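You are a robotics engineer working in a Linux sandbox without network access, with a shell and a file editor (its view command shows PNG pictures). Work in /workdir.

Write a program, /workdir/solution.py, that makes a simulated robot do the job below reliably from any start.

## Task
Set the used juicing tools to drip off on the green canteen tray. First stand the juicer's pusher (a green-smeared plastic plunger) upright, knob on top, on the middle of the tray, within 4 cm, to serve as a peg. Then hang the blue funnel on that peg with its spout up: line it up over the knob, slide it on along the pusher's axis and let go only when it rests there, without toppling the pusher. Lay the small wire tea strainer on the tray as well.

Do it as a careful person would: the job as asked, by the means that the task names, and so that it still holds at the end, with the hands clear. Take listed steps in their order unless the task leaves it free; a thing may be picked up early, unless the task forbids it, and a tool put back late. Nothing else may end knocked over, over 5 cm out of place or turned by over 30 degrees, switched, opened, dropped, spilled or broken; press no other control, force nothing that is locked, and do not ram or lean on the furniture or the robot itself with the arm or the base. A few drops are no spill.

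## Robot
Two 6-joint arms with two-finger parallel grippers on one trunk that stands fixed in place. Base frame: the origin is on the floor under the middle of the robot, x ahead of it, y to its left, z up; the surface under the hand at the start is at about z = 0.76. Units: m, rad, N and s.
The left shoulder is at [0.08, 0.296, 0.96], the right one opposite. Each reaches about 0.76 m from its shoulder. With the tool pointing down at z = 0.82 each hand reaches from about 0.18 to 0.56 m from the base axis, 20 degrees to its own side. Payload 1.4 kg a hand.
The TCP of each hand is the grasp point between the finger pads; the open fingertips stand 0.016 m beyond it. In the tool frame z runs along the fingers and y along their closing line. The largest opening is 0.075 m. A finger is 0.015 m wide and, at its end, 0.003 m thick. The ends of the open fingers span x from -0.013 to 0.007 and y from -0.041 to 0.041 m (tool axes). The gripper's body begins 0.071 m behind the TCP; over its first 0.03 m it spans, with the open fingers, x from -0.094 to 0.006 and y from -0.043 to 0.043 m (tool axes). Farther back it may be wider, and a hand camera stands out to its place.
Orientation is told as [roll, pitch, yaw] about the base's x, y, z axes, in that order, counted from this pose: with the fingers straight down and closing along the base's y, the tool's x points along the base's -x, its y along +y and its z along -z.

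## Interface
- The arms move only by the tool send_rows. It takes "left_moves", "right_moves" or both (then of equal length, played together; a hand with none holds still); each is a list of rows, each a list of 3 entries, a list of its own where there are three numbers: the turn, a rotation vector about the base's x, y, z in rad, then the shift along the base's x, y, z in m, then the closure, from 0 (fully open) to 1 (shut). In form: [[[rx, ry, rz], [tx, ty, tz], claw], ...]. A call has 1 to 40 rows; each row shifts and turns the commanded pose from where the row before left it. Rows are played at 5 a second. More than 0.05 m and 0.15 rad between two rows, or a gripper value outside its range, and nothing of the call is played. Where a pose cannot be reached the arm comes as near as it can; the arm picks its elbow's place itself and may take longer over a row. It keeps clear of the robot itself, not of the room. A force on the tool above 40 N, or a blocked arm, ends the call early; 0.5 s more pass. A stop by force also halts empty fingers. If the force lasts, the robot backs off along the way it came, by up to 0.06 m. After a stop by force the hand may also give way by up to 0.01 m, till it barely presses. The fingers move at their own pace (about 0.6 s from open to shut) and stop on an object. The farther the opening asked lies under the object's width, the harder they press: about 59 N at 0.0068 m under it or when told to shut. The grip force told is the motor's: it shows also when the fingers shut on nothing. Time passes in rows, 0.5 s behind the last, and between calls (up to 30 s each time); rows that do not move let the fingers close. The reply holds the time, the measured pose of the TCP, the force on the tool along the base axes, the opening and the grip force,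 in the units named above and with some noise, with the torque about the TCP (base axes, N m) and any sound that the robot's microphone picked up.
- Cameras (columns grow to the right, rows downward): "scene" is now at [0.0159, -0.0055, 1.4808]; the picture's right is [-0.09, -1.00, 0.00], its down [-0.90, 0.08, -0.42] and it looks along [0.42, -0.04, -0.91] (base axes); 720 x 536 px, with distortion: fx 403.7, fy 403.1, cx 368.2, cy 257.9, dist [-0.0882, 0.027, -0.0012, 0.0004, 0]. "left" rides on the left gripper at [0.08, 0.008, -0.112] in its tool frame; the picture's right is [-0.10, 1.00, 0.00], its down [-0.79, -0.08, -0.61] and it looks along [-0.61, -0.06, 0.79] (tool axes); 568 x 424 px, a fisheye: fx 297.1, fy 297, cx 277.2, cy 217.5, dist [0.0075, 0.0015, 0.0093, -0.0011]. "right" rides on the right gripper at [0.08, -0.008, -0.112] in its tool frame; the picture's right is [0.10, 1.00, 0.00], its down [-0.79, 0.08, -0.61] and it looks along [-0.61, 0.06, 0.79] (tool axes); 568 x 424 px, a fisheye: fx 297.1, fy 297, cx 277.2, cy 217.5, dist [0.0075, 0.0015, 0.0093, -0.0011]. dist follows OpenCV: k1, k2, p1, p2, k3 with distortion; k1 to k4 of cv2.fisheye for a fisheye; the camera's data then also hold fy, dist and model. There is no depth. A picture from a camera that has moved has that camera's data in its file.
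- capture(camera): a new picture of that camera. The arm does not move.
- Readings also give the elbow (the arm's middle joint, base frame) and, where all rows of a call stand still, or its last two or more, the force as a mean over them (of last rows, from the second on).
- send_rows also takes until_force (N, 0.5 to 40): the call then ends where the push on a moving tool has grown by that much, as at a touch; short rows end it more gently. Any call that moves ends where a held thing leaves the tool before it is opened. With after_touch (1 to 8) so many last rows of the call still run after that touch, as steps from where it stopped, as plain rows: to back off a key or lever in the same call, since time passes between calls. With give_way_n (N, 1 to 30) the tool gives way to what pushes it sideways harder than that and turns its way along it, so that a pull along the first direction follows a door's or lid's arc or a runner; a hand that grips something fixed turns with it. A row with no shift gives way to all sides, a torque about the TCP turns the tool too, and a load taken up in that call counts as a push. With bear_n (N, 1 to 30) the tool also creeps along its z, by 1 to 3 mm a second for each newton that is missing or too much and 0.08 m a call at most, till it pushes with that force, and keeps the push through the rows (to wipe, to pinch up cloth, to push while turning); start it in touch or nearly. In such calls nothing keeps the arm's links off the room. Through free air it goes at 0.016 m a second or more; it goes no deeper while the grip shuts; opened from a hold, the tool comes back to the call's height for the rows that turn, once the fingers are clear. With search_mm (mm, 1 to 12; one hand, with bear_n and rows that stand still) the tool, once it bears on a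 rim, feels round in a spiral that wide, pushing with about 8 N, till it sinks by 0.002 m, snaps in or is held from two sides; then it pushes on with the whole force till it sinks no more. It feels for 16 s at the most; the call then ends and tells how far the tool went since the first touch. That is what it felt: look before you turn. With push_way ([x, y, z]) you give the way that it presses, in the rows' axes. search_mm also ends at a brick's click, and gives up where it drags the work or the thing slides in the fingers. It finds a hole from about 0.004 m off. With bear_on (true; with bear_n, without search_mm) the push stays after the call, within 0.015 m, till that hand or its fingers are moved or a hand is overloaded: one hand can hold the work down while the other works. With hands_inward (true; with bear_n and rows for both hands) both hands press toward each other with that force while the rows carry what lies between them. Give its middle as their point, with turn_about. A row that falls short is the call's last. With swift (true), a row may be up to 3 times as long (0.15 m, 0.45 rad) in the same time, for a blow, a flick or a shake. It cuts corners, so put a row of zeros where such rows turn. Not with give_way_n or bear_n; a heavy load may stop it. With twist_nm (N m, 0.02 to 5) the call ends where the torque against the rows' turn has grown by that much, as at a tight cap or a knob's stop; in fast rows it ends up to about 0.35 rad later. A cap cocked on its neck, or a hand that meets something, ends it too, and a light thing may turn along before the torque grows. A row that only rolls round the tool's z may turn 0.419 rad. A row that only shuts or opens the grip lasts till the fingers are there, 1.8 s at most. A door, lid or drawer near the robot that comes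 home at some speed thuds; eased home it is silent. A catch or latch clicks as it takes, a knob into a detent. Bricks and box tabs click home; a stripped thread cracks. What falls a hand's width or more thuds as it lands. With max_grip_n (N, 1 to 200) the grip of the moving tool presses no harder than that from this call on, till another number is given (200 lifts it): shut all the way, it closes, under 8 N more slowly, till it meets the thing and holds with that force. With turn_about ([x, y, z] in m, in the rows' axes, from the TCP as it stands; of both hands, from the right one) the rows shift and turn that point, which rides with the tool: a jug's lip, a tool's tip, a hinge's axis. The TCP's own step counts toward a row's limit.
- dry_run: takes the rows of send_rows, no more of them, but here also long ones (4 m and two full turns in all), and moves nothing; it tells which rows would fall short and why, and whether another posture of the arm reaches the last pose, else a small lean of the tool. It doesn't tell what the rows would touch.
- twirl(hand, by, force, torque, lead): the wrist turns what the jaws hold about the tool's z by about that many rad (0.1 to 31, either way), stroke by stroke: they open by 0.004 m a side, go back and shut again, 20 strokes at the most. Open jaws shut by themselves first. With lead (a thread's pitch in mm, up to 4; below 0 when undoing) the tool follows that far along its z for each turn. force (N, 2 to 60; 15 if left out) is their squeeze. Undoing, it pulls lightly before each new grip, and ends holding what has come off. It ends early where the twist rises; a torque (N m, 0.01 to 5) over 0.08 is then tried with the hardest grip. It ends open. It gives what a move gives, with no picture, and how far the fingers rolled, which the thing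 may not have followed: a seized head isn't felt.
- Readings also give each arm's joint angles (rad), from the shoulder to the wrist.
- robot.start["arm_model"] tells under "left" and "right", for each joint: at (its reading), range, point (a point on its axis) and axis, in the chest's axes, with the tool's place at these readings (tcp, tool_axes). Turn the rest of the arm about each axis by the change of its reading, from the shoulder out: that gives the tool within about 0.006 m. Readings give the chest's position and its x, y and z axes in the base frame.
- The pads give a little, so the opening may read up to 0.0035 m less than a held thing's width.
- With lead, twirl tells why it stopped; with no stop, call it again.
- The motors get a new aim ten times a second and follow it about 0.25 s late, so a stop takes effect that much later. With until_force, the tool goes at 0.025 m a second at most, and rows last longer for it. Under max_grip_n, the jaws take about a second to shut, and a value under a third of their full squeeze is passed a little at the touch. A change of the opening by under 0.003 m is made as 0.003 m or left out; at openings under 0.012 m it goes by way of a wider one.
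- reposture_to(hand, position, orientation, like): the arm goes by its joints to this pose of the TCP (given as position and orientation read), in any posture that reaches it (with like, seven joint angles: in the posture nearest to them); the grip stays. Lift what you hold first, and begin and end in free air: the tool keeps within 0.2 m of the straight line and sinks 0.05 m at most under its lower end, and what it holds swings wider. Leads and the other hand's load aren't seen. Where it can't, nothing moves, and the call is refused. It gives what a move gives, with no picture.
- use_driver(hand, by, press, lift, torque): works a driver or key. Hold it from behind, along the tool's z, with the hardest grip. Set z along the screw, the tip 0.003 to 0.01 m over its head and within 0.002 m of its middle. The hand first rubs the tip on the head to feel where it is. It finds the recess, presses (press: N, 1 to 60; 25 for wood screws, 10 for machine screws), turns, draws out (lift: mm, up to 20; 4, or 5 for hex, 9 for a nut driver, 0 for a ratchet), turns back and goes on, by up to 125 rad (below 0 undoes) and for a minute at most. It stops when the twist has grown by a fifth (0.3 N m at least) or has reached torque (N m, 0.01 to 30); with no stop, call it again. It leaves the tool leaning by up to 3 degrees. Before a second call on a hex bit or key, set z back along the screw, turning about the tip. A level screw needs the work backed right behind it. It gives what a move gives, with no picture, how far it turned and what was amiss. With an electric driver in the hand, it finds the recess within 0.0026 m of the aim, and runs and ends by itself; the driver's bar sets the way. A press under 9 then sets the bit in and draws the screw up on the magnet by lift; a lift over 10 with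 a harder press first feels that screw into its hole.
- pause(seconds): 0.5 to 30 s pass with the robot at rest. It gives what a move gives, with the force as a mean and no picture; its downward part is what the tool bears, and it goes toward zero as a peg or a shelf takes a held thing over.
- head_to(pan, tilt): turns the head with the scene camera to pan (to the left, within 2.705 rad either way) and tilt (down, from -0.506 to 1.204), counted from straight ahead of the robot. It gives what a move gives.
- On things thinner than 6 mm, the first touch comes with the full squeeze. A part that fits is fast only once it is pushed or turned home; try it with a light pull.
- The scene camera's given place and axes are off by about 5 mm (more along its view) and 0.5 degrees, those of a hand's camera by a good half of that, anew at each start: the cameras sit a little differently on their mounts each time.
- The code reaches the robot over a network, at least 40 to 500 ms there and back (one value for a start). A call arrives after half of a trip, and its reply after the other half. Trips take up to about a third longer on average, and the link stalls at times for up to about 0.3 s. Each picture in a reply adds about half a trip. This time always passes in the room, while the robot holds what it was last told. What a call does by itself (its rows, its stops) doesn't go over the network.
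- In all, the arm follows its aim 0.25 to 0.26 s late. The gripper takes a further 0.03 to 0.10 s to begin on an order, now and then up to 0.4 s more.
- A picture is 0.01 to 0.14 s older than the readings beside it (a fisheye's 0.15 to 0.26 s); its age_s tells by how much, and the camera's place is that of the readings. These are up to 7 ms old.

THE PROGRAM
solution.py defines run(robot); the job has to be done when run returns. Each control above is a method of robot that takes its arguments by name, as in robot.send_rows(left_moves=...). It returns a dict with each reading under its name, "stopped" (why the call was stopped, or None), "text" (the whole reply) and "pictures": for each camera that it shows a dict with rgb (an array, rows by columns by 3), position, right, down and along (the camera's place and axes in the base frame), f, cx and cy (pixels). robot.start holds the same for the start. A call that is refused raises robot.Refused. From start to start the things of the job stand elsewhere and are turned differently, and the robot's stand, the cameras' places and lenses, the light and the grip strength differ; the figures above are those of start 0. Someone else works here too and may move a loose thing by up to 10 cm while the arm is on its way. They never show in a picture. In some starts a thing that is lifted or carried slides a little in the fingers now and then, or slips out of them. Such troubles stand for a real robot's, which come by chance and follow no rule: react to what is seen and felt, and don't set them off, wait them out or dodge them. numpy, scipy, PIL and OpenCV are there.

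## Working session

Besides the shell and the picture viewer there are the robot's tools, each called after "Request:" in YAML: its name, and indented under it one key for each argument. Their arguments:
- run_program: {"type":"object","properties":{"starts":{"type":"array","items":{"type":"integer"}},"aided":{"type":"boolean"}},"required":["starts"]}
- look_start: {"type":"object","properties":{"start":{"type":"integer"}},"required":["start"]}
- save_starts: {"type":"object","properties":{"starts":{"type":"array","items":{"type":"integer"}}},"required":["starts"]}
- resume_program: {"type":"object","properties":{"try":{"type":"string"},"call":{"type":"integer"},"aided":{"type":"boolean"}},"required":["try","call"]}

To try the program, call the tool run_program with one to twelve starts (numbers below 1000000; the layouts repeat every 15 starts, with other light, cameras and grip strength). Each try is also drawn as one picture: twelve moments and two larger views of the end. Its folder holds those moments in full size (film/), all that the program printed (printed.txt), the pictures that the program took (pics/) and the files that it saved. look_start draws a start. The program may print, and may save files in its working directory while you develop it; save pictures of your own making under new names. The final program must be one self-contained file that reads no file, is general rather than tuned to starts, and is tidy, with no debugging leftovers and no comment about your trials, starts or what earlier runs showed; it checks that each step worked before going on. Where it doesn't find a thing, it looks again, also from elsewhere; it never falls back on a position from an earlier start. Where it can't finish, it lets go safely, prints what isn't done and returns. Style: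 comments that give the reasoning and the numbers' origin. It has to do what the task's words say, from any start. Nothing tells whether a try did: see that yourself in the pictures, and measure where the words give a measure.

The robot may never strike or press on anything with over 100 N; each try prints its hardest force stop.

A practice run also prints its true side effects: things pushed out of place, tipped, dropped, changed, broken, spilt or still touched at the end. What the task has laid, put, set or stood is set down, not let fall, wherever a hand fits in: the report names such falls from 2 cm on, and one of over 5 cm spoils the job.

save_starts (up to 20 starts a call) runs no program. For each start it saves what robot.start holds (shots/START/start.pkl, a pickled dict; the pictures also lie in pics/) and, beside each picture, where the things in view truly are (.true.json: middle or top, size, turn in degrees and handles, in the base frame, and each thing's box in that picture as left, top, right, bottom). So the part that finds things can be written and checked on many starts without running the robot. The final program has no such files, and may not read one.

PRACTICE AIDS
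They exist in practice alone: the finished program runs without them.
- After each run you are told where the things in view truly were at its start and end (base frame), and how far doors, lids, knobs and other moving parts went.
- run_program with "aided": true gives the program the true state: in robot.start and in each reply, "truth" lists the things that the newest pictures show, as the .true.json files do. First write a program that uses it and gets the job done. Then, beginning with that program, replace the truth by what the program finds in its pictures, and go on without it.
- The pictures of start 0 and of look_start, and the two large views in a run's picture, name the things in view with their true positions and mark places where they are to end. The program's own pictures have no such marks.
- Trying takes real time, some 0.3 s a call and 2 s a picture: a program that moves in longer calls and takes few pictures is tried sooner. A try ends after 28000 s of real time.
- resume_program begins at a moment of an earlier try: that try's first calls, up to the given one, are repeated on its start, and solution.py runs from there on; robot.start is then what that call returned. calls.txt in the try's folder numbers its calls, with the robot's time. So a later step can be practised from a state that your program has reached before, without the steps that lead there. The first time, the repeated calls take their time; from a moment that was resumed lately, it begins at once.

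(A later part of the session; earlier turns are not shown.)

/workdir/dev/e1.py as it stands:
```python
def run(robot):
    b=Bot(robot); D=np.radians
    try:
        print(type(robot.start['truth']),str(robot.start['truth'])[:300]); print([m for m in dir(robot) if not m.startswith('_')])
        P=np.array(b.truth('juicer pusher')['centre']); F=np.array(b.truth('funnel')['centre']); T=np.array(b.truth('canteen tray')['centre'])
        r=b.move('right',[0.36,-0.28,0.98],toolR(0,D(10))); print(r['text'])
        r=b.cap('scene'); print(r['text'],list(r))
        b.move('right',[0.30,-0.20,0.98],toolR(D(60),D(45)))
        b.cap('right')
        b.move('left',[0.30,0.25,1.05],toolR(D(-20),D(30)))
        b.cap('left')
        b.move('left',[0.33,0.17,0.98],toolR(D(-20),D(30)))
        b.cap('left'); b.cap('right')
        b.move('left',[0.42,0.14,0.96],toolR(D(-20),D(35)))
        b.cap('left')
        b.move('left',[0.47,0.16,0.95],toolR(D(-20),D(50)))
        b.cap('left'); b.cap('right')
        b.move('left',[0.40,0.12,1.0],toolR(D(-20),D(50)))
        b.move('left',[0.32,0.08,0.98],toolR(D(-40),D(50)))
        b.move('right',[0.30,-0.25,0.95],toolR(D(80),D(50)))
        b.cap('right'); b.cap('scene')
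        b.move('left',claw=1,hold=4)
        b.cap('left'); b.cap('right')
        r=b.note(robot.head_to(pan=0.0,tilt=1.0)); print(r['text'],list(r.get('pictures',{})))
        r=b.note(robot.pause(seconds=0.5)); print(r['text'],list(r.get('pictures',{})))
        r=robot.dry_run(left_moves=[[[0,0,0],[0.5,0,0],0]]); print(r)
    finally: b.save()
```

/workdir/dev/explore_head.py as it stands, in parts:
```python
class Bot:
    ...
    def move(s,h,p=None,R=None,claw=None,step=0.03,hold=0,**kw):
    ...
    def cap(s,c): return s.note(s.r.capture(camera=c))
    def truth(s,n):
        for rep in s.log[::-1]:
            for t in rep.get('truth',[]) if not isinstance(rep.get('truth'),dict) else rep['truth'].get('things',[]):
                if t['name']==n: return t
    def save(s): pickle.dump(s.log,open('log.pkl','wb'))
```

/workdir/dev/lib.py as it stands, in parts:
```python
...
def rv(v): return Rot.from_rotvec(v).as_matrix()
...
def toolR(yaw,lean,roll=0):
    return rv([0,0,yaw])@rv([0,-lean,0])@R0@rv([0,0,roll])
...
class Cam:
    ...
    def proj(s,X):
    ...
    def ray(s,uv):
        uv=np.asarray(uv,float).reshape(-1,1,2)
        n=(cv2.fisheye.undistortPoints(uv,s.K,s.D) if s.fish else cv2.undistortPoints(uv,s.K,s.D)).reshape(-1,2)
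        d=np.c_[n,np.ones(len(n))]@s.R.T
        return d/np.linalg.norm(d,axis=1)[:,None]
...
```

```bash
cd /workdir; ls -R runs/002_start7 | head -120; cut -c1-600 runs/002_start7/printed.txt; cat runs/002_start7/calls.txt | cut -c1-200
```

```text
runs/002_start7:
calls.txt
film
film.png
log.pkl
pics
printed.txt
solution.py

runs/002_start7/film:
00_0s.png
01_0s.png
02_1s.png
03_1s.png
04_7s.png
05_7s.png
06_13s.png
07_13s.png
08_16s.png
09_16s.png
10_21s.png
11_21s.png

runs/002_start7/pics:
000_left.json
000_left.png
000_right.json
000_right.png
000_scene.json
000_scene.png
002_scene.json
002_scene.png
004_right.json
004_right.png
007_left.json
007_left.png
009_left.json
009_left.png
010_right.json
010_right.png
012_left.json
012_left.png
014_left.json
014_left.png
015_right.json
015_right.png
020_right.json
020_right.png
021_scene.json
021_scene.png
023_left.json
023_left.png
024_right.json
024_right.png
<class 'list'> [{'name': 'juicer pusher', 'centre': [0.517, 0.143, 0.833], 'size': [0.07, 0.07, 0.146], 'yaw': -174.0, 'tilt': 0, 'foot_top_z': [0.76, 0.906]}, {'name': 'serving tray', 'top': [0.39, -0.19, 0.764], 'size': [0.37, 0.26], 'yaw': -90.0}, {'name': 'funnel', 'centre': [0.362, 0.147, 0.822], 'size': [0.1
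['Refused', 'start']
1 right t 1.4 to [ 0.36 -0.28  0.98] err mm [ 1.7 -0.1 -3.8] rot deg [0.3 0.3 0.2] F [5.5, -1.0, 2.2] w 0.075 None []
t: 1.4
left_position: [0.2376, 0.464, 1.0348]
left_orientation: [0.014, -0.003, 0.004]
left_ft_force: [0.3, 0.7, -0.5]
left_torque: [0.01, -0.01, -0.02]
left_grip_width: 0.075
left_finger_force: 0.1
left_joint angles: [-0.632, 0.023, 0.0, 1.583, 1.524, 1.581, -0.628]
left_elbow: [0.081, 0.3151, 1.2242]
right_position: [0.3617, -0.2801, 0.9762]
right_orientation: [0.005, -0.17, 0.002]
right_ft_force: [5.5, -1.0, 2.2]
right_torque: [-0.01, 0.01, 0.03]
right_grip_width: 0.075
right_finger_force: 0.0
right_joint angles: [0.061, 0.126, 0.0, 1.691, 1.155, 1.576, 0.058]
right_elbow: [0.1129, -0.2969, 1.2221]
right joints allow a turn about the tool's z of: [2.094, -2.269]
chest position: [-0.0, -0.0, 0.9602]
chest axes: [[1.0, 0.0, 0.0001], [0.0, 1.0, 0.0], [-0.0001, 0.0, 1.0]]
head pan, tilt: [0.0, 1.009]
taken ['stopped', 'text', 'taken', 'truth', 'pictures']
3 right t 4.9 to [ 0.3  -0.2   0.98] err mm [-0.1 -1.3 -0.4] rot deg [-0.4  0.5 -0.6] F [3.4, -0.5, 1.7] w 0.075 None []
5 left t 7.2 to [0.3  0.25 1.05] err mm [0.5 0.5 0.7] rot deg [-0.   0.3 -0.2] F [-0.1, 2.1, 1.2] w 0.075 None []
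7 left t 8.6 to [0.33 0.17 0.98] err mm [1.1 0.1 2.4] rot deg [-0.4 -0.3 -0.3] F [-0.4, 1.7, 1.8] w 0.075 None []
10 left t 10.3 to [0.42 0.14 0.96] err mm [-4.9 -0.1 -0.6] rot deg [ 0.1  0.4 -0.1] F [-0.8, -1.0, 0.1] w 0.075 None []
12 left t 11.6 to [0.47 0.16 0.95] err mm [-1.3 -2.2  1.2] rot deg [0.2 0.1 0.2] F [-1.4, -0.8, 0.0] w 0.075 None []
15 left t 13.2 to [0.4  0.12 1.  ] err mm [ 2.2 -2.  -0.5] rot deg [ 0.1 -0.  -0.3] F [3.8, -0.5, -0.2] w 0.075 None []
16 left t 14.6 to [0.32 0.08 0.98] err mm [1.5 0.2 0.5] rot deg [0.3 0.2 0.9] F [2.0, -1.0, 1.2] w 0.075 None []
17 right t 16.0 to [ 0.3  -0.25  0.95] err mm [-2.1  0.9 -1.4] rot deg [-0.5  0.2 -0.1] F [-3.1, 4.1, -2.2] w 0.075 None []
20 left t 18.2 to [0.32 0.08 0.98] err mm [-0.4 -0.8 -0.4] rot deg [0.2 0.4 0.2] F [1.8, -2.4, 1.0] w 0.0 None []
t: 19.5
left_position: [0.3196, 0.0792, 0.9796]
left_orientation: [-0.002, -0.865, -0.693]
left_ft_force: [1.2, -1.3, 1.4]
left_torque: [0.0, 0.02, 0.05]
left_grip_width: 0.0
left_finger_force: 35.1
left_joint angles: [0.709, -0.318, 0.0, 2.297, 0.297, 1.58, 0.009]
left_elbow: [0.0119, 0.3411, 1.211]
right_position: [0.2983, -0.2496, 0.9488]
right_orientation: [0.001, -0.864, 1.393]
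right_ft_force: [-2.3, 2.0, -1.9]
right_torque: [-0.07, 0.03, 0.0]
right_grip_width: 0.075
right_finger_force: 0.1
right_joint angles: [-0.206, -0.14, 0.0, 2.18, 1.138, 0.707, -1.616]
right_elbow: [0.0429, -0.2972, 1.2211]
chest position: [0.0001, -0.0, 0.9602]
chest axes: [[1.0, 0.0, 0.0], [0.0, 1.0, 0.0], [0.0, 0.0, 1.0]]
head pan, tilt: [0.0, 1.002] []
t: 20.5
left_position: [0.3196, 0.0793, 0.9795]
left_orientation: [-0.002, -0.865, -0.693]
left_ft_force: [1.7, -2.0, 1.5]
left_mean force: [1.81, -2.0, 1.0]
left_torque: [0.0, 0.05, 0.05]
left_grip_width: 0.0
left_finger_force: 35.2
left_joint angles: [0.709, -0.318, 0.0, 2.297, 0.297, 1.58, 0.009]
left_elbow: [0.0119, 0.3411, 1.211]
right_position: [0.2984, -0.2496, 0.9488]
right_orientation: [0.001, -0.864, 1.393]
right_ft_force: [-3.0, 3.0, -0.2]
right_mean force: [-2.1, 2.3, -0.95]
right_torque: [-0.06, 0.01, 0.01]
right_grip_width: 0.075
right_finger_force: 0.0
right_joint angles: [-0.206, -0.14, 0.0, 2.18, 1.138, 0.707, -1.616]
right_elbow: [0.0429, -0.2972, 1.2211]
chest position: [0.0001, -0.0, 0.9602]
chest axes: [[1.0, 0.0, 0.0], [0.0, 1.0, 0.0], [0.0, 0.0, 1.0]]
head pan, tilt: [0.0, 1.002] []
{'stopped': None, 'text': 'left hand would fall short: row 1 (row 1: the arm is stretched; short by 0.16 m and 0.0 rad; no clear posture reaches the last pose from here)', 'left hand would fall short': 'row 1 (row 1: the arm is stretched; short by 0.16 m and 0.0 rad; no clear posture reaches the last pose from here)', 'truth': [{'name': 'juicer pusher', 'centre': [0.517, 0.143, 0.833], 'size': [0.07, 0.07, 0.146], 'yaw': -174.0, 'tilt': 0, 'foot_top_z': [0.76, 0.906]}, {'name': 'serving tray', 'top': [0.39, -0.19, 0.764], 'size': [0.37, 0.26], 'yaw': -90.0}, {'name': 'funnel', 'centre': [0.362
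1 1.4 s send_rows
2 1.4 s capture
3 4.9 s send_rows
4 4.9 s capture
5 7.2 s send_rows
6 7.2 s capture
7 8.6 s send_rows
8 8.7 s capture
9 8.8 s capture
10 10.3 s send_rows
11 10.4 s capture
12 11.6 s send_rows
13 11.7 s capture
14 11.8 s capture
15 13.2 s send_rows
16 14.6 s send_rows
17 16.0 s send_rows
18 16.1 s capture
19 16.1 s capture
20 18.2 s send_rows
21 18.2 s capture
22 18.4 s capture
23 19.5 s head_to
24 20.5 s pause
25 20.6 s dry_run
```

View /workdir/runs/002_start7/film.png

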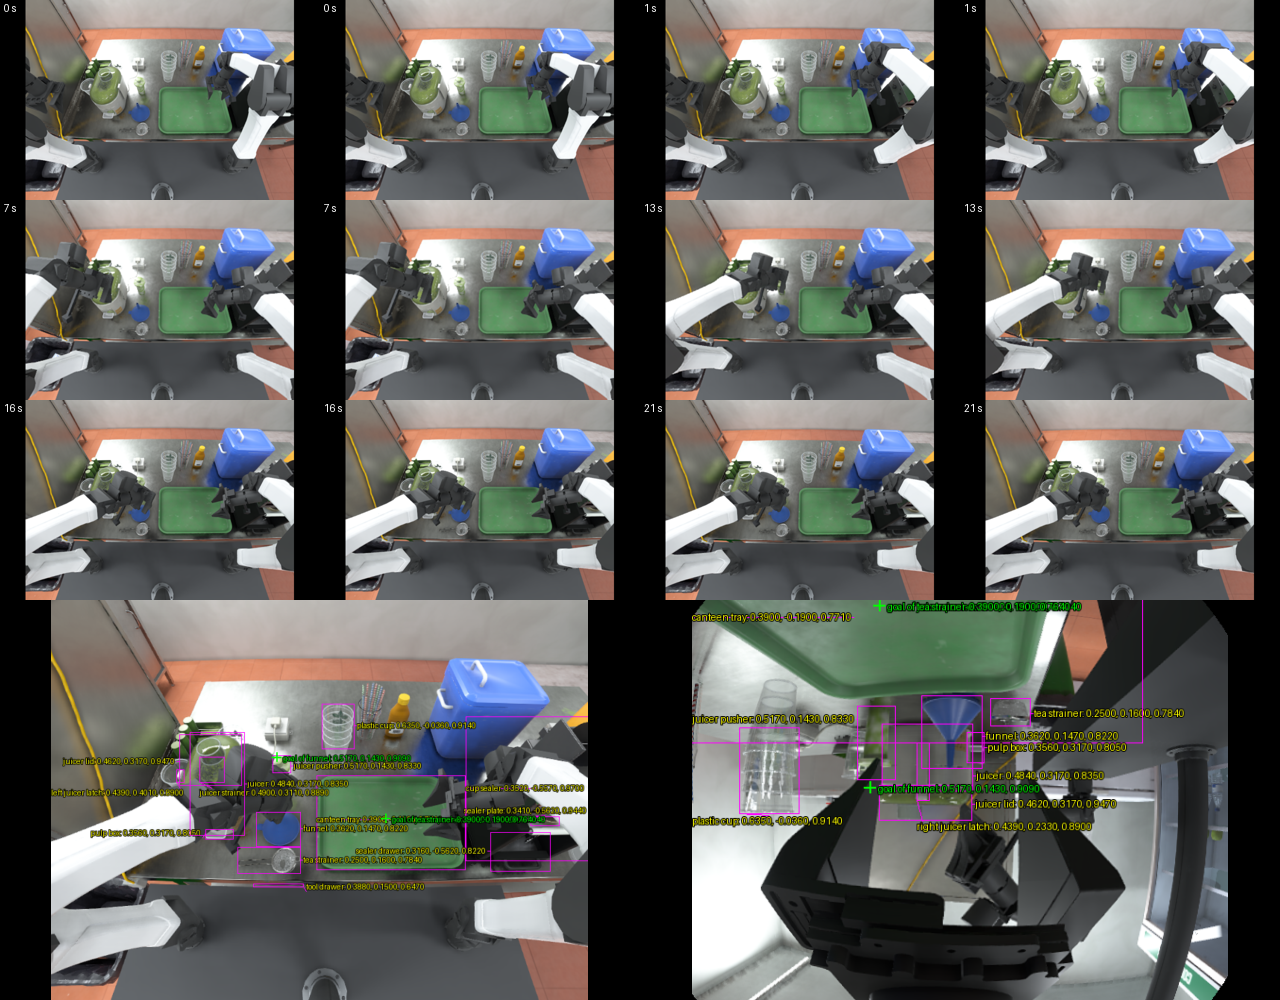

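```bash
cd /workdir; cat > dev/mont.py <<'E'
import sys,glob
from PIL import Image, ImageDraw
def mont(files,out,cols=3,sc=1.0):
    ims=[]
    for f in files:
        im=Image.open(f).convert('RGB')
        if 'scene' not in f and 'film' not in f: im=im.rotate(180)
        im=im.resize((int(568*sc),int(424*sc)),Image.BICUBIC); ImageDraw.Draw(im).text((40,5),f[-22:],fill=(255,255,0)); ims.append(im)
    w,h=ims[0].size; W=Image.new('RGB',(w*cols,h*((len(ims)+cols-1)//cols)))
    for j,im in enumerate(ims): W.paste(im,(w*(j%cols),h*(j//cols)))
    W.save(out)
if __name__=='__main__':
    mont(sys.argv[3:],'dev/m.png',int(sys.argv[1]),float(sys.argv[2]))
E
python3 dev/mont.py 3 1 runs/002_start7/pics/{004_right,007_left,009_left,010_right,012_left,014_left,015_right,020_right,023_left}.png
```

```text
(no output)
```

View /workdir/dev/m.png

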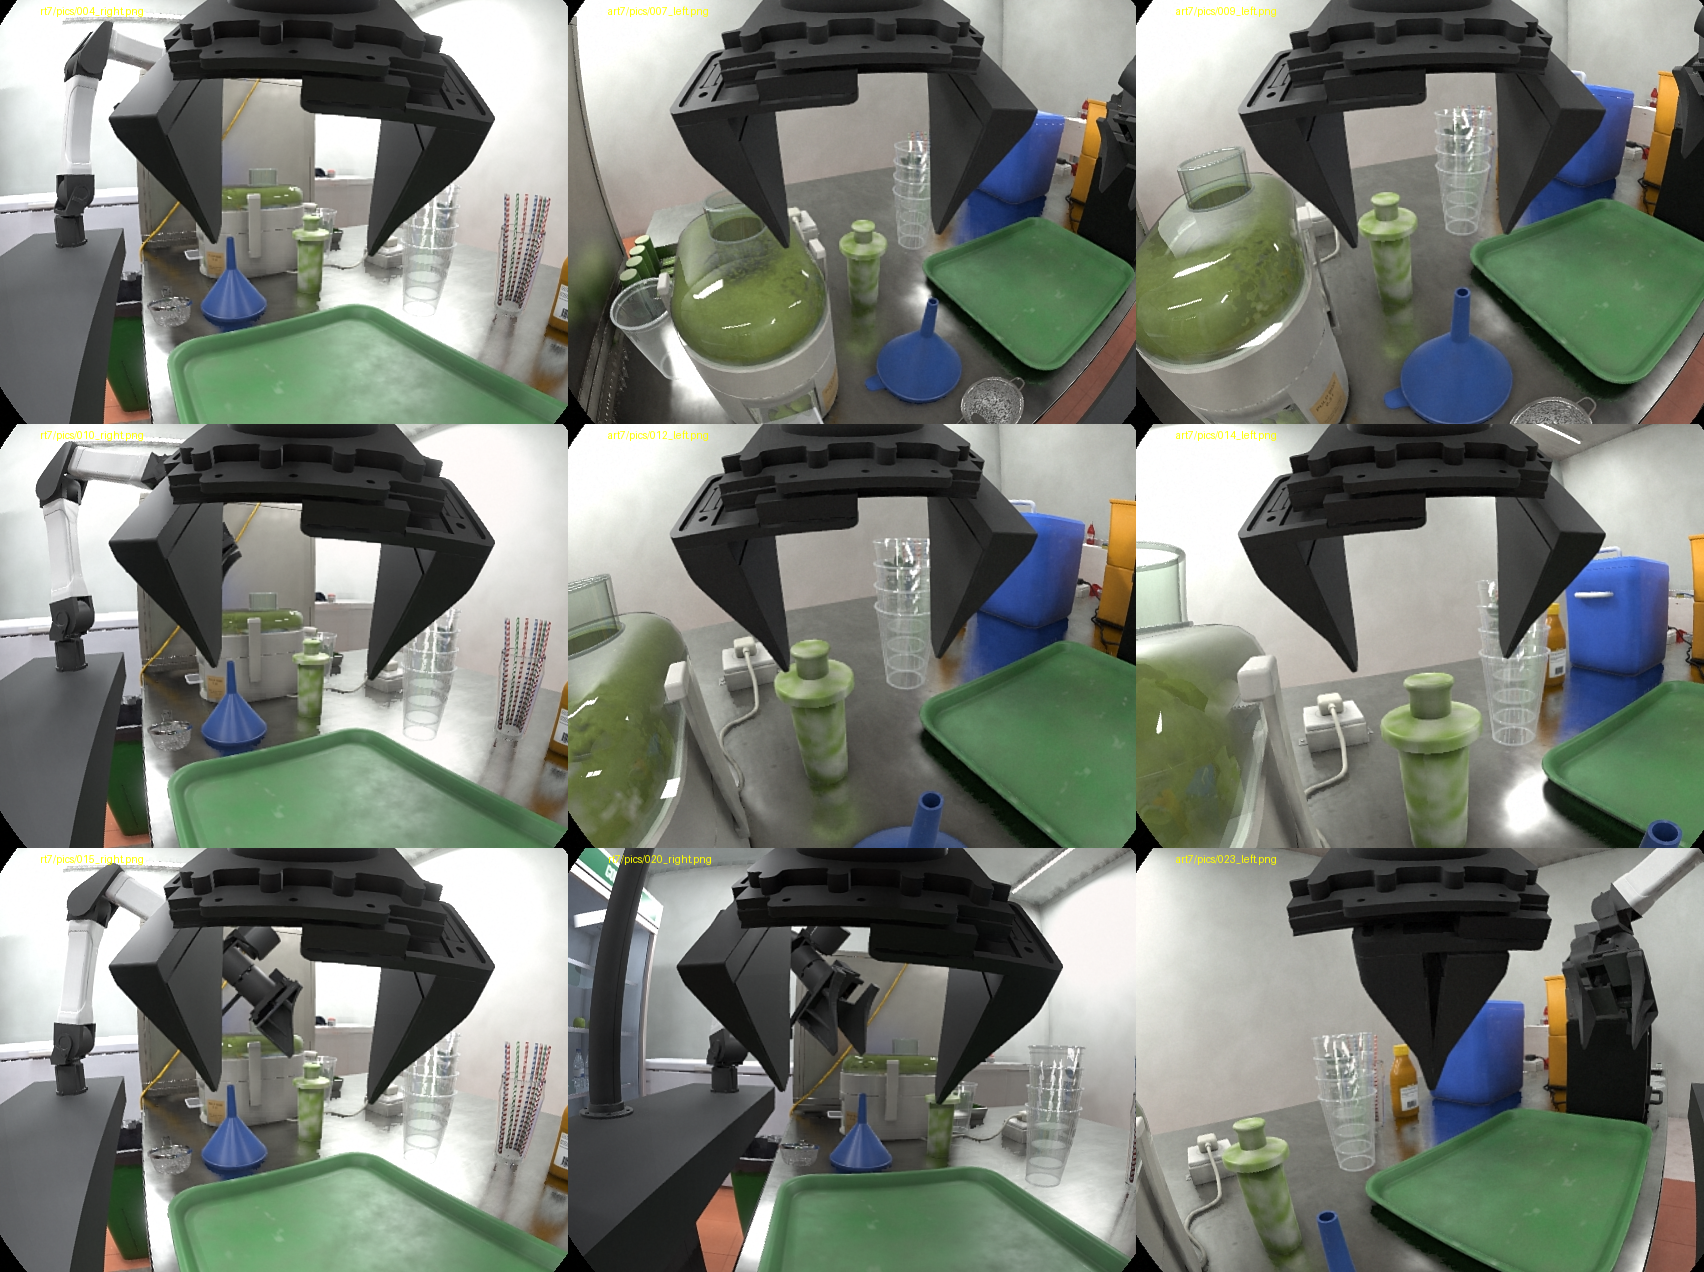

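```bash
cd /workdir; cat > dev/z1.py <<'E'
import sys; sys.path.insert(0,'dev')
from lib import *
from PIL import Image
L=pickle.load(open('runs/002_start7/log.pkl','rb'))
pics=[(i,k,v) for i,r in enumerate(L) for k,v in r.get('pictures',{}).items()]
print([(i,k) for i,k,v in pics])
def circ(c,r,z): 
    a=np.linspace(0,2*np.pi,60); return np.c_[c[0]+r*np.cos(a),c[1]+r*np.sin(a),z+0*a]
P=[0.517,0.143];F=[0.362,0.147]
out=[]
for i,k,v in pics:
    if (i,k) not in [(6,'left'),(8,'left'),(11,'left'),(13,'left'),(4,'right'),(21,'left')]: continue
    c=Cam(v); im=v['rgb'].copy()
    for C in [circ(P,.025,.76),circ(P,.035,.885),circ(P,.014,.906),circ(F,.0575,.76),circ(F,.006,.885),np.array([[.55,.025,.782],[.23,.025,.782],[.23,-.405,.782],[.55,-.405,.782],[.55,.025,.782]])]:
        C=np.concatenate([np.linspace(a,b,8) for a,b in zip(C[:-1],C[1:])])
        cv2.polylines(im,[(c.proj(C)*16).astype(np.int32)],False,(255,0,0),1,cv2.LINE_AA,4)
    out.append(im[::-1,::-1])
Image.fromarray(np.vstack([np.hstack(out[:3]),np.hstack(out[3:6])])).save('dev/m.png')
a=Image.open('runs/002_start7/pics/014_left.png').rotate(180).crop((220,235,370,424)).resize((750,945),Image.BICUBIC)
b=Image.open('runs/002_start7/pics/015_right.png').rotate(180).crop((140,215,340,340)).resize((1000,625),Image.BICUBIC)
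W=Image.new('RGB',(1750,945));W.paste(a,(0,0));W.paste(b,(750,0));W.save('dev/c.png')
E
python3 dev/z1.py
```

```text
[(0, 'scene'), (0, 'right'), (0, 'left'), (2, 'scene'), (4, 'right'), (6, 'left'), (8, 'left'), (9, 'right'), (11, 'left'), (13, 'left'), (14, 'right'), (18, 'right'), (19, 'scene'), (21, 'left'), (22, 'right')]
```

View /workdir/dev/m.png

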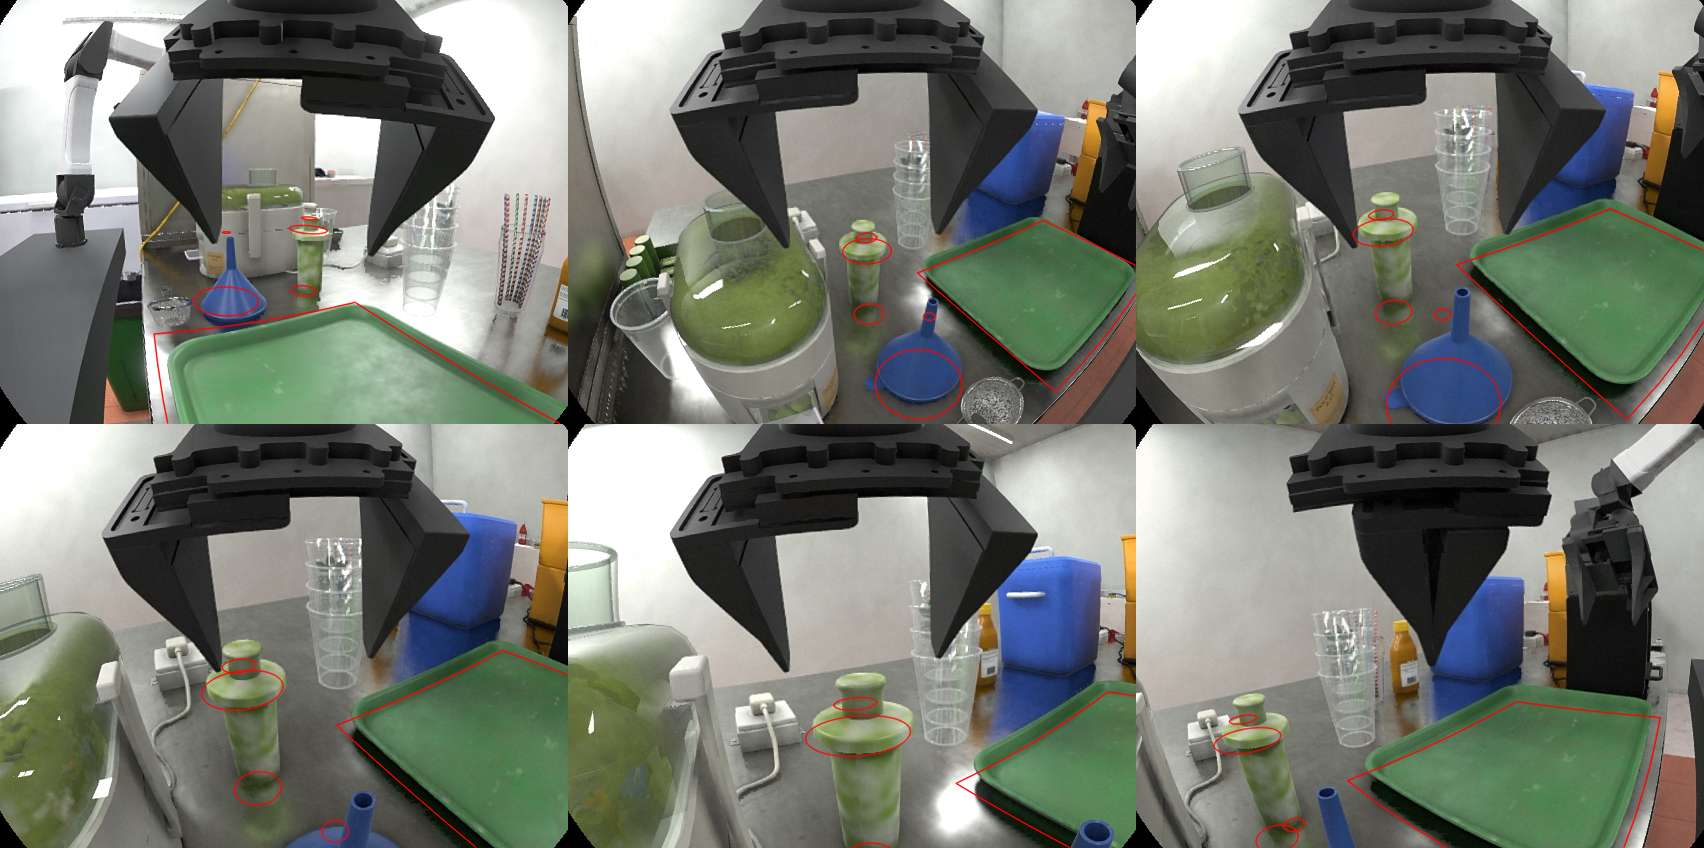

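View /workdir/dev/c.png

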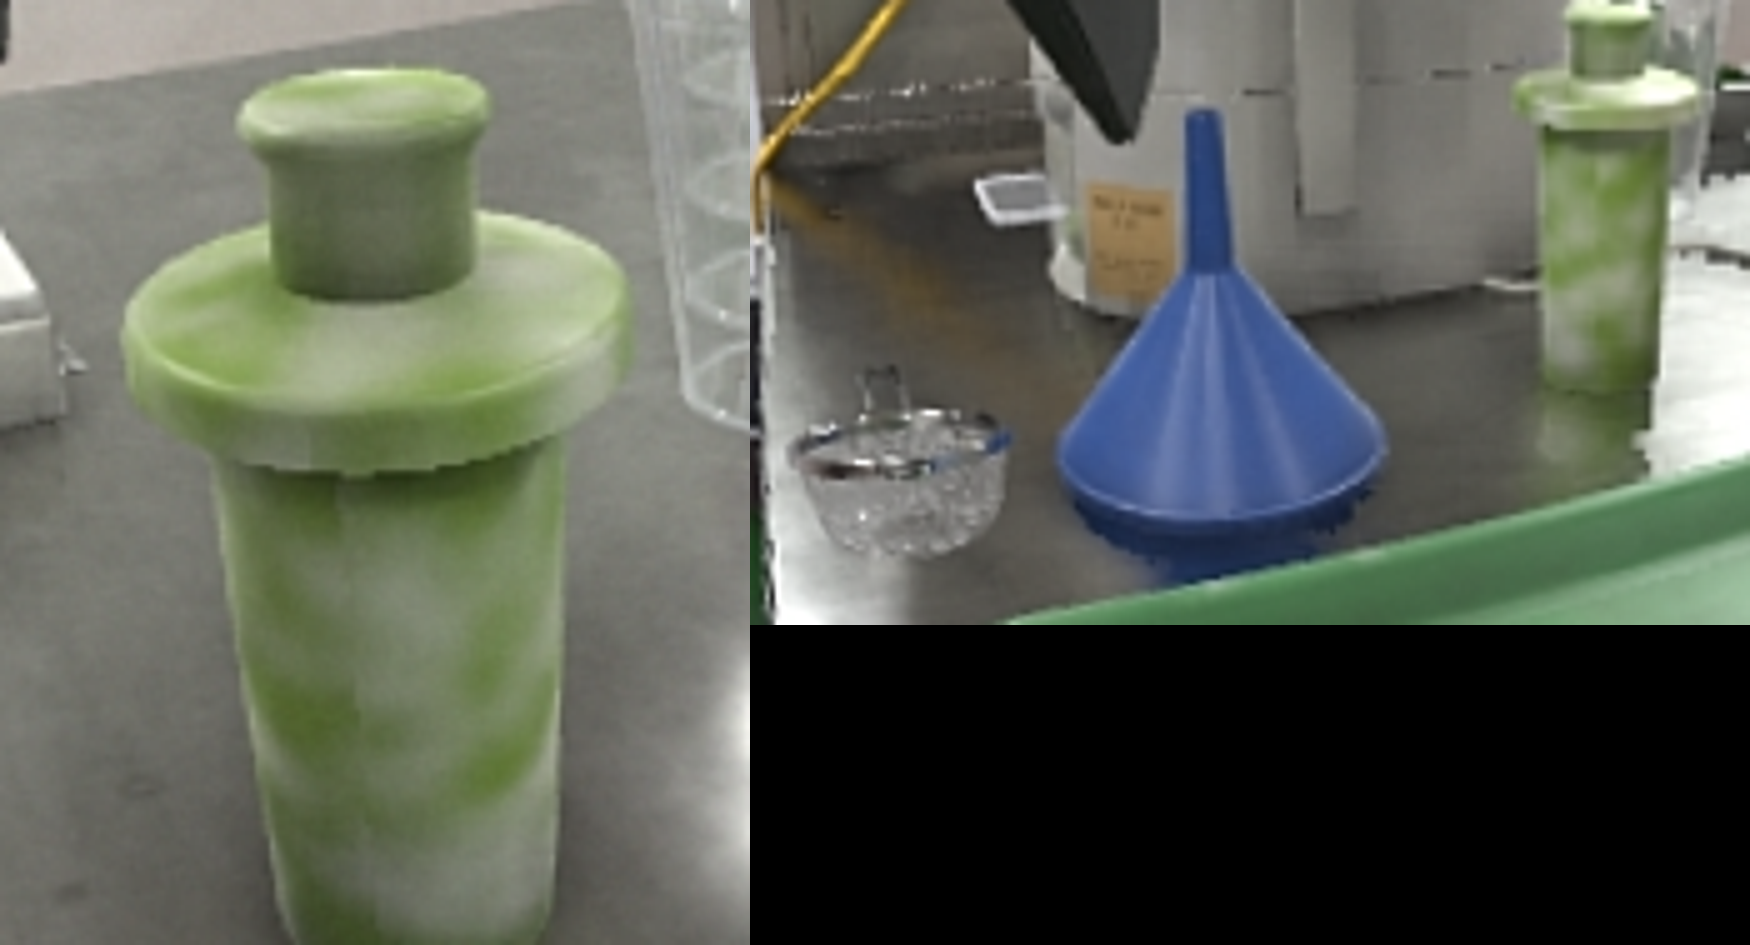

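```bash
cd /workdir; cat > dev/vis.py <<'E'
import copy
def lathe_outline(profile,eye,step=0.003):
    """points and tangents (object frame) of the visible contour of a solid of revolution"""
    prof=np.asarray(profile,float); r,z=prof.T
    d=np.diff(prof,axis=0); length=np.hypot(*d.T); nr,nz=d[:,1]/length,-d[:,0]/length
    rho,az=np.hypot(eye[0],eye[1]),np.arctan2(eye[1],eye[0])
    base=nz*(eye[2]-z[:-1])-nr*r[:-1]
    P=[];T=[]
    for i in range(len(d)):
        if abs(base[i])<abs(nr[i])*rho:
            n=max(1,int(round(length[i]/step))); s=prof[i]+d[i]*((np.arange(n)+.5)/n)[:,None]
            for sg in(1,-1):
                a=az+sg*np.arccos(-base[i]/(nr[i]*rho)); M=np.array([[np.cos(a),np.sin(a),0],[0,0,1]])
                P.append(s@M); T.append(np.tile(sg*d[i]@M/length[i],(n,1)))
        if i>0 and r[i]>0 and d[i-1,0]*d[i,1]-d[i-1,1]*d[i,0]>0:
            n=max(12,int(2*np.pi*r[i]/step)); a=(np.arange(n)+.5)*2*np.pi/n
            f0=nr[i-1]*rho*np.cos(a)+base[i-1]>0; f1=nr[i]*rho*np.cos(a)+base[i]>0
            k=f0!=f1; sg=np.where(f1[k],1,-1)[:,None]; a=a[k]+az
            P.append(np.c_[r[i]*np.cos(a),r[i]*np.sin(a),z[i]+0*a]); T.append(sg*np.c_[-np.sin(a),np.cos(a),0*a])
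    P=np.concatenate(P);T=np.concatenate(T)
    w=eye-P; w/=np.linalg.norm(w,axis=1)[:,None]
    Q=P[:,None]+w[:,None]*np.arange(.003,.13,.003)[:,None]
    hid=(np.hypot(Q[...,0],Q[...,1])<np.interp(Q[...,2],z+1e-9*np.arange(len(z)),r,left=0,right=0)-3e-4).any(1)
    return P[~hid],T[~hid]
def tray_outline(a=.16,b=.215,c=.04,h=.021,step=.008):
    P=[];T=[]
    for k in range(4):
        A,B=(a,b) if k%2==0 else (b,a); R=rv([0,0,k*np.pi/2])
        n=int(2*((.215,.16)[k%2]-.04)/step); y=np.linspace(-(B-c),B-c,n); t=(np.arange(8)+.5)/8*np.pi/2
        P.append(np.r_[np.c_[A+0*y,y,h+0*y],np.c_[A-c+c*np.cos(t),B-c+c*np.sin(t),h+0*t]]@R.T)
        T.append(np.r_[np.tile([0,1.,0],(n,1)),np.c_[-np.sin(t),np.cos(t),0*t]]@R.T)
    return np.concatenate(P),np.concatenate(T)
def feat(c):
    if not hasattr(c,'lab'):
        lab=cv2.cvtColor(c.rgb.astype(np.float32)/255,cv2.COLOR_RGB2Lab)*np.float32([.6,1,1])
        c.lab=cv2.GaussianBlur(lab,(0,0),.7)
    return c.lab
def moved(c,x):
    c2=copy.copy(c); c2.p=c.p+x[:3]; c2.R=rv(x[3:6])@c.R; return c2
def edges(c,X,T,reach):
    uv=c.proj(X); t=c.proj(X+1e-4*T)-uv; t/=np.linalg.norm(t,axis=1)[:,None]+1e-12; n=np.c_[t[:,1],-t[:,0]]
    s=np.arange(-reach-1,reach+1.01,.5); lab=feat(c); H,W=lab.shape[:2]
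    pr=0
    for o in(-1.5,0,1.5):
        q=(uv[:,None]+s[:,None]*n[:,None]+o*t[:,None]).astype(np.float32)
        pr=pr+cv2.remap(lab,q[...,0],q[...,1],cv2.INTER_LINEAR,borderMode=cv2.BORDER_REPLICATE)/3
    g=np.linalg.norm(pr[:,2:]-pr[:,:-2],axis=2); s=s[1:-1]
    peak=(g[:,1:-1]>=g[:,2:])&(g[:,1:-1]>g[:,:-2])
    sc=np.where(peak,g[:,1:-1]/(g[:,1:-1]+4)*np.exp(-.5*(s[1:-1]/reach*1.2)**2),0)
    k=sc.argmax(1)+1; i=np.arange(len(k)); a,b,cc=g[i,k-1],g[i,k],g[i,k+1]
    off=s[k]+.5*np.clip(.5*(a-cc)/np.minimum(a-2*b+cc,-1e-6),-.5,.5)
    w=b/(b+3)*(sc.max(1)>0)*(uv[:,0]>2)*(uv[:,0]<W-3)*(uv[:,1]>2)*(uv[:,1]<H-3)
    return uv+off[:,None]*n,n,w
E
cat > dev/fit1.py <<'E'
import sys; sys.path.insert(0,'dev')
exec(open('dev/lib.py').read()); exec(open('dev/vis.py').read())
from PIL import Image
from scipy.optimize import least_squares
PUSH=np.array([(0,0),(.024,0),(.025,.002),(.025,.112),(.035,.112),(.035,.119),(.014,.122),(.014,.138),(.0165,.141),(.0165,.144),(.014,.146),(0,.146)])
FUN=np.array([(0,0),(.0575,0),(.0575,.003),(.009,.07),(.006,.125),(0,.125)])
def things(tr):
    T={t['name']:t for t in tr}; f=T['funnel']; a=np.radians(f['yaw'])
    return dict(p=np.r_[T['juicer pusher']['centre'][:2],.76],f=np.r_[f['centre'][0]-.01*np.cos(a),f['centre'][1]-.01*np.sin(a),.76],t=np.r_[T['canteen tray']['centre'][:2],.76],ty=np.radians(T['canteen tray']['yaw']+90))
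def model(c,W):
    a=lathe_outline(PUSH,c.p-W['p']); b=lathe_outline(FUN,c.p-W['f']); t=tray_outline(); R=rv([0,0,W['ty']])
    return np.r_[a[0]+W['p'],b[0]+W['f'],t[0]@R.T+W['t']],np.r_[a[1],b[1],t[1]@R.T]
def coarse(c,X,T,span=36):
    uv=c.proj(X); t=c.proj(X+1e-4*T)-uv; t/=np.linalg.norm(t,axis=1)[:,None]
    lab=cv2.GaussianBlur(feat(c),(0,0),1.5); gx=cv2.Sobel(lab,-1,1,0)/8; gy=cv2.Sobel(lab,-1,0,1)/8; H,W=lab.shape[:2]
    o=np.stack(np.meshgrid(np.arange(-span,span+1,2),np.arange(-span,span+1,2)),-1).reshape(-1,1,2)
    q=np.round(uv+o).astype(int); ok=(q[...,0]>=0)&(q[...,0]<W)&(q[...,1]>=0)&(q[...,1]<H); x=q[...,0].clip(0,W-1); y=q[...,1].clip(0,H-1)
    gn=np.linalg.norm(gx[y,x]*t[:,1,None]-gy[y,x]*t[:,0,None],axis=2); gt=np.linalg.norm(gx[y,x]*t[:,0,None]+gy[y,x]*t[:,1,None],axis=2)
    g=np.maximum(gn-gt,0); sc=(g/(g+1.5)*ok).sum(1); return o[sc.argmax(),0]
def campose(c,W):
    feat(c); X,T=model(c,W); n=len(tray_outline()[0]); o=coarse(c,X[:-n],T[:-n]); uv=c.proj(X[:-n]); m=np.median(uv,0)
    a,b=c.ray([m+o,m]); x=np.r_[0,0,0,np.cross(a,b)]
    for reach in(12,8,6,4,3,2,2):
        X,T=model(moved(c,x),W); e,n,w=edges(moved(c,x),X,T,reach)
        f=lambda x:np.r_[w*((moved(c,x).proj(X)-e)*n).sum(1)]
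        x=least_squares(lambda x:np.r_[f(x),x[:3]/.03,x[3:]/.15],x,loss='cauchy',f_scale=reach/4).x
    r=f(x); return x,np.median(np.abs(r[w>0]))
def draw(c,X,im=None,k=1):
    im=cv2.resize(c.rgb,None,fx=k,fy=k,interpolation=cv2.INTER_CUBIC) if im is None else im
    for u,v in (c.proj(X)+.5)*k-.5:
        if 0<=u<im.shape[1]-1 and 0<=v<im.shape[0]-1: im[int(v):int(v)+2,int(u):int(u)+2]=(255,0,0)
    return im
if __name__=='__main__':
    L=pickle.load(open('runs/002_start7/log.pkl','rb')); W=things(L[0]['truth']); out=[]
    for i,r in enumerate(L):
        for k,v in r.get('pictures',{}).items():
            if i==0 and k!='scene': continue
            c=Cam(v); x,res=campose(c,W); print(i,k,(x[:3]*1e3).round(1),np.degrees(x[3:]).round(2),res.round(2))
            if (i,k) in [(6,'left'),(8,'left'),(11,'left'),(13,'left'),(4,'right'),(21,'left')]: out.append(draw(moved(c,x),model(moved(c,x),W)[0])[::-1,::-1])
    Image.fromarray(np.vstack([np.hstack(out[:3]),np.hstack(out[3:6])])).save('dev/m.png')
E
time python3 dev/fit1.py
```

```text
0 scene [ 4.3 -8.2  1.9] [0.29 0.2  0.45] 0.22
2 scene [ 3.7 -6.6  1.6] [0.18 0.16 0.42] 0.25
4 right [13.5 -6.9 23.1] [-0.86  3.43  1.5 ] 0.33
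6 left [-0.9  7.4 -1.1] [-0.6   2.61 -0.73] 0.32
8 left [ 0.1 11.5 -1.1] [ 0.65  2.85 -0.76] 0.31
9 right [10.5 -4.7 25. ] [-1.1   3.36  1.2 ] 0.33
11 left [2.  8.2 3. ] [ 0.94  3.53 -1.09] 0.25
13 left [1.  7.2 4.3] [ 1.23  4.92 -0.4 ] 0.27
14 right [ 6.  -2.8 21.1] [-0.79  3.13  0.7 ] 0.35
18 right [-4.6  5.2 -1.5] [ 2.78  1.65 -1.43] 0.32
19 scene [ 1.9 -4.9 -0.6] [ 0.09 -0.03  0.34] 0.14
21 left [ 4.6 11.9 -0.8] [ 2.56  2.81 -1.1 ] 0.21
22 right [-4.6  4.4 -1.4] [ 2.82  1.57 -1.35] 0.3
real	0m3.707s
user	0m3.431s
sys	0m0.295s
```

View /workdir/dev/m.png

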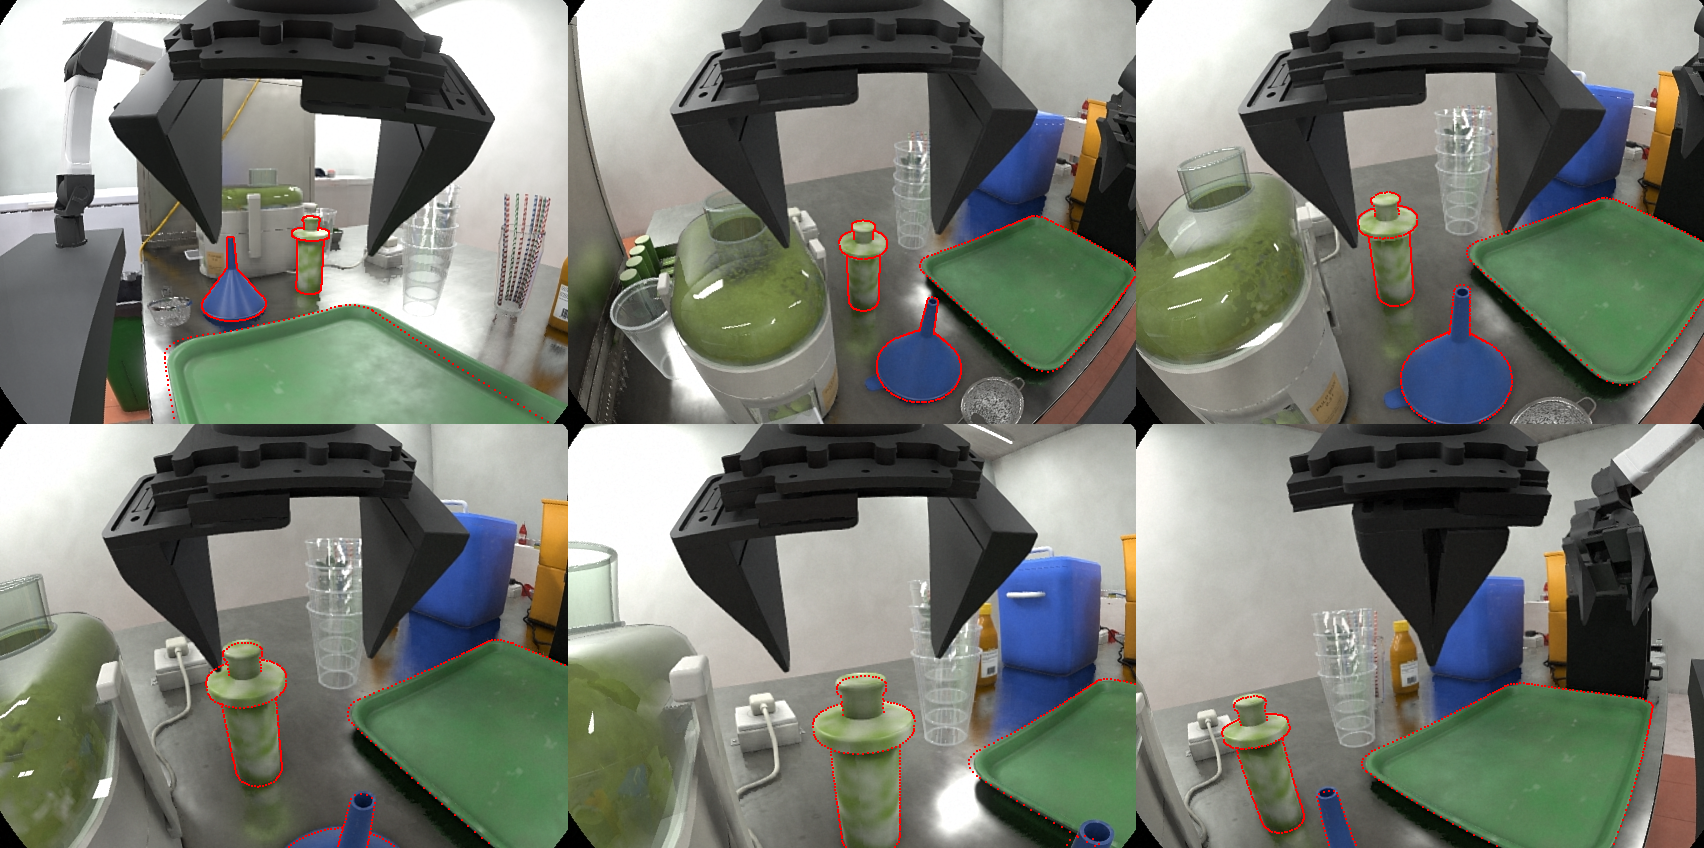

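```bash
cd /workdir; cat > dev/e2.py <<'E'
def run(robot):
    b=Bot(robot); D=np.radians
    try:
        P=np.array(b.truth('juicer pusher')['centre']); F=np.array(b.truth('funnel')['centre']); T=np.array(b.truth('canteen tray')['centre']); S=np.array(b.truth('tea strainer')['centre'])
        def az(p): return np.arctan2(p[1]-.3,p[0]-.06)
        def go(p,lean,dyaw=0,cap=True,roll=0):
            b.move('left',p,toolR(az(p)+D(dyaw),D(lean),D(roll)),hold=2)
            if cap: b.cap('left')
        p=b.cmd['left'][0]
        b.move('right',[0.26,-0.23,1.0],toolR(D(20),D(30)))
        b.move('left',[p[0]-.02,p[1],1.05],toolR(0,D(30)))
        b.move('left',[.25,.33,1.07],toolR(0,D(25))); b.cap('scene'); b.cap('left')
        go([F[0]-.06,F[1]+.02,1.03],30)
        go([F[0]-.06,F[1]+.02,0.95],30)
        go([F[0]-.06,F[1]+.02,0.95],55)
        go([F[0]+.02,F[1]-.03,0.99],45)
        go([F[0]+.02,F[1]-.03,0.99],45,20)
        go([F[0]+.02,F[1]-.03,0.99],45,-15)
        go([P[0]-.08,P[1]+.0,0.99],50)
        go([P[0]-.05,P[1]+.0,0.95],55)
        go([P[0]-.08,P[1]+.0,0.99],50)
        go([T[0]-.08,T[1]+.2,1.0],45)
        go([T[0]-.04,T[1]+.05,1.0],60)
        go([T[0]-.04,T[1]+.05,0.92],60)
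        go([T[0]-.04,T[1]+.05,0.92],45)
        go([T[0]-.08,T[1]+.16,0.90],45,30)
        b.move('left',[.30,0.0,0.93],toolR(D(-10),D(45))); b.move('right',[0.25,-0.17,0.99],toolR(D(85),D(45)),hold=2); b.cap('right'); b.cap('scene')
        b.move('left',[.30,0.0,0.93],toolR(D(-10),D(45)),claw=1,hold=4); b.cap('right'); b.cap('left')
        b.move('left',[.30,0.0,0.93],toolR(D(-10),D(45)),claw=.5,hold=4);  b.cap('left')
        b.move('left',[.30,0.02,0.93],toolR(D(-70),D(45)),claw=0,hold=4); b.cap('right'); b.cap('scene')
        b.move('left',[.27,0.1,1.0],toolR(D(-70),D(25)))
        b.move('left',[S[0],S[1]+.03,.93],toolR(D(-90),D(10)),hold=2); b.cap('left')
        b.move('left',[S[0],S[1]+.03,.85],toolR(D(-90),D(10)),hold=2); b.cap('left')
        b.move('left',[S[0]-.03,S[1],.85],toolR(D(0),D(20)),hold=2); b.cap('left')
    finally: b.save()
E
cat dev/lib.py dev/explore_head.py dev/e2.py > solution.py
```

```text
(no output)
```

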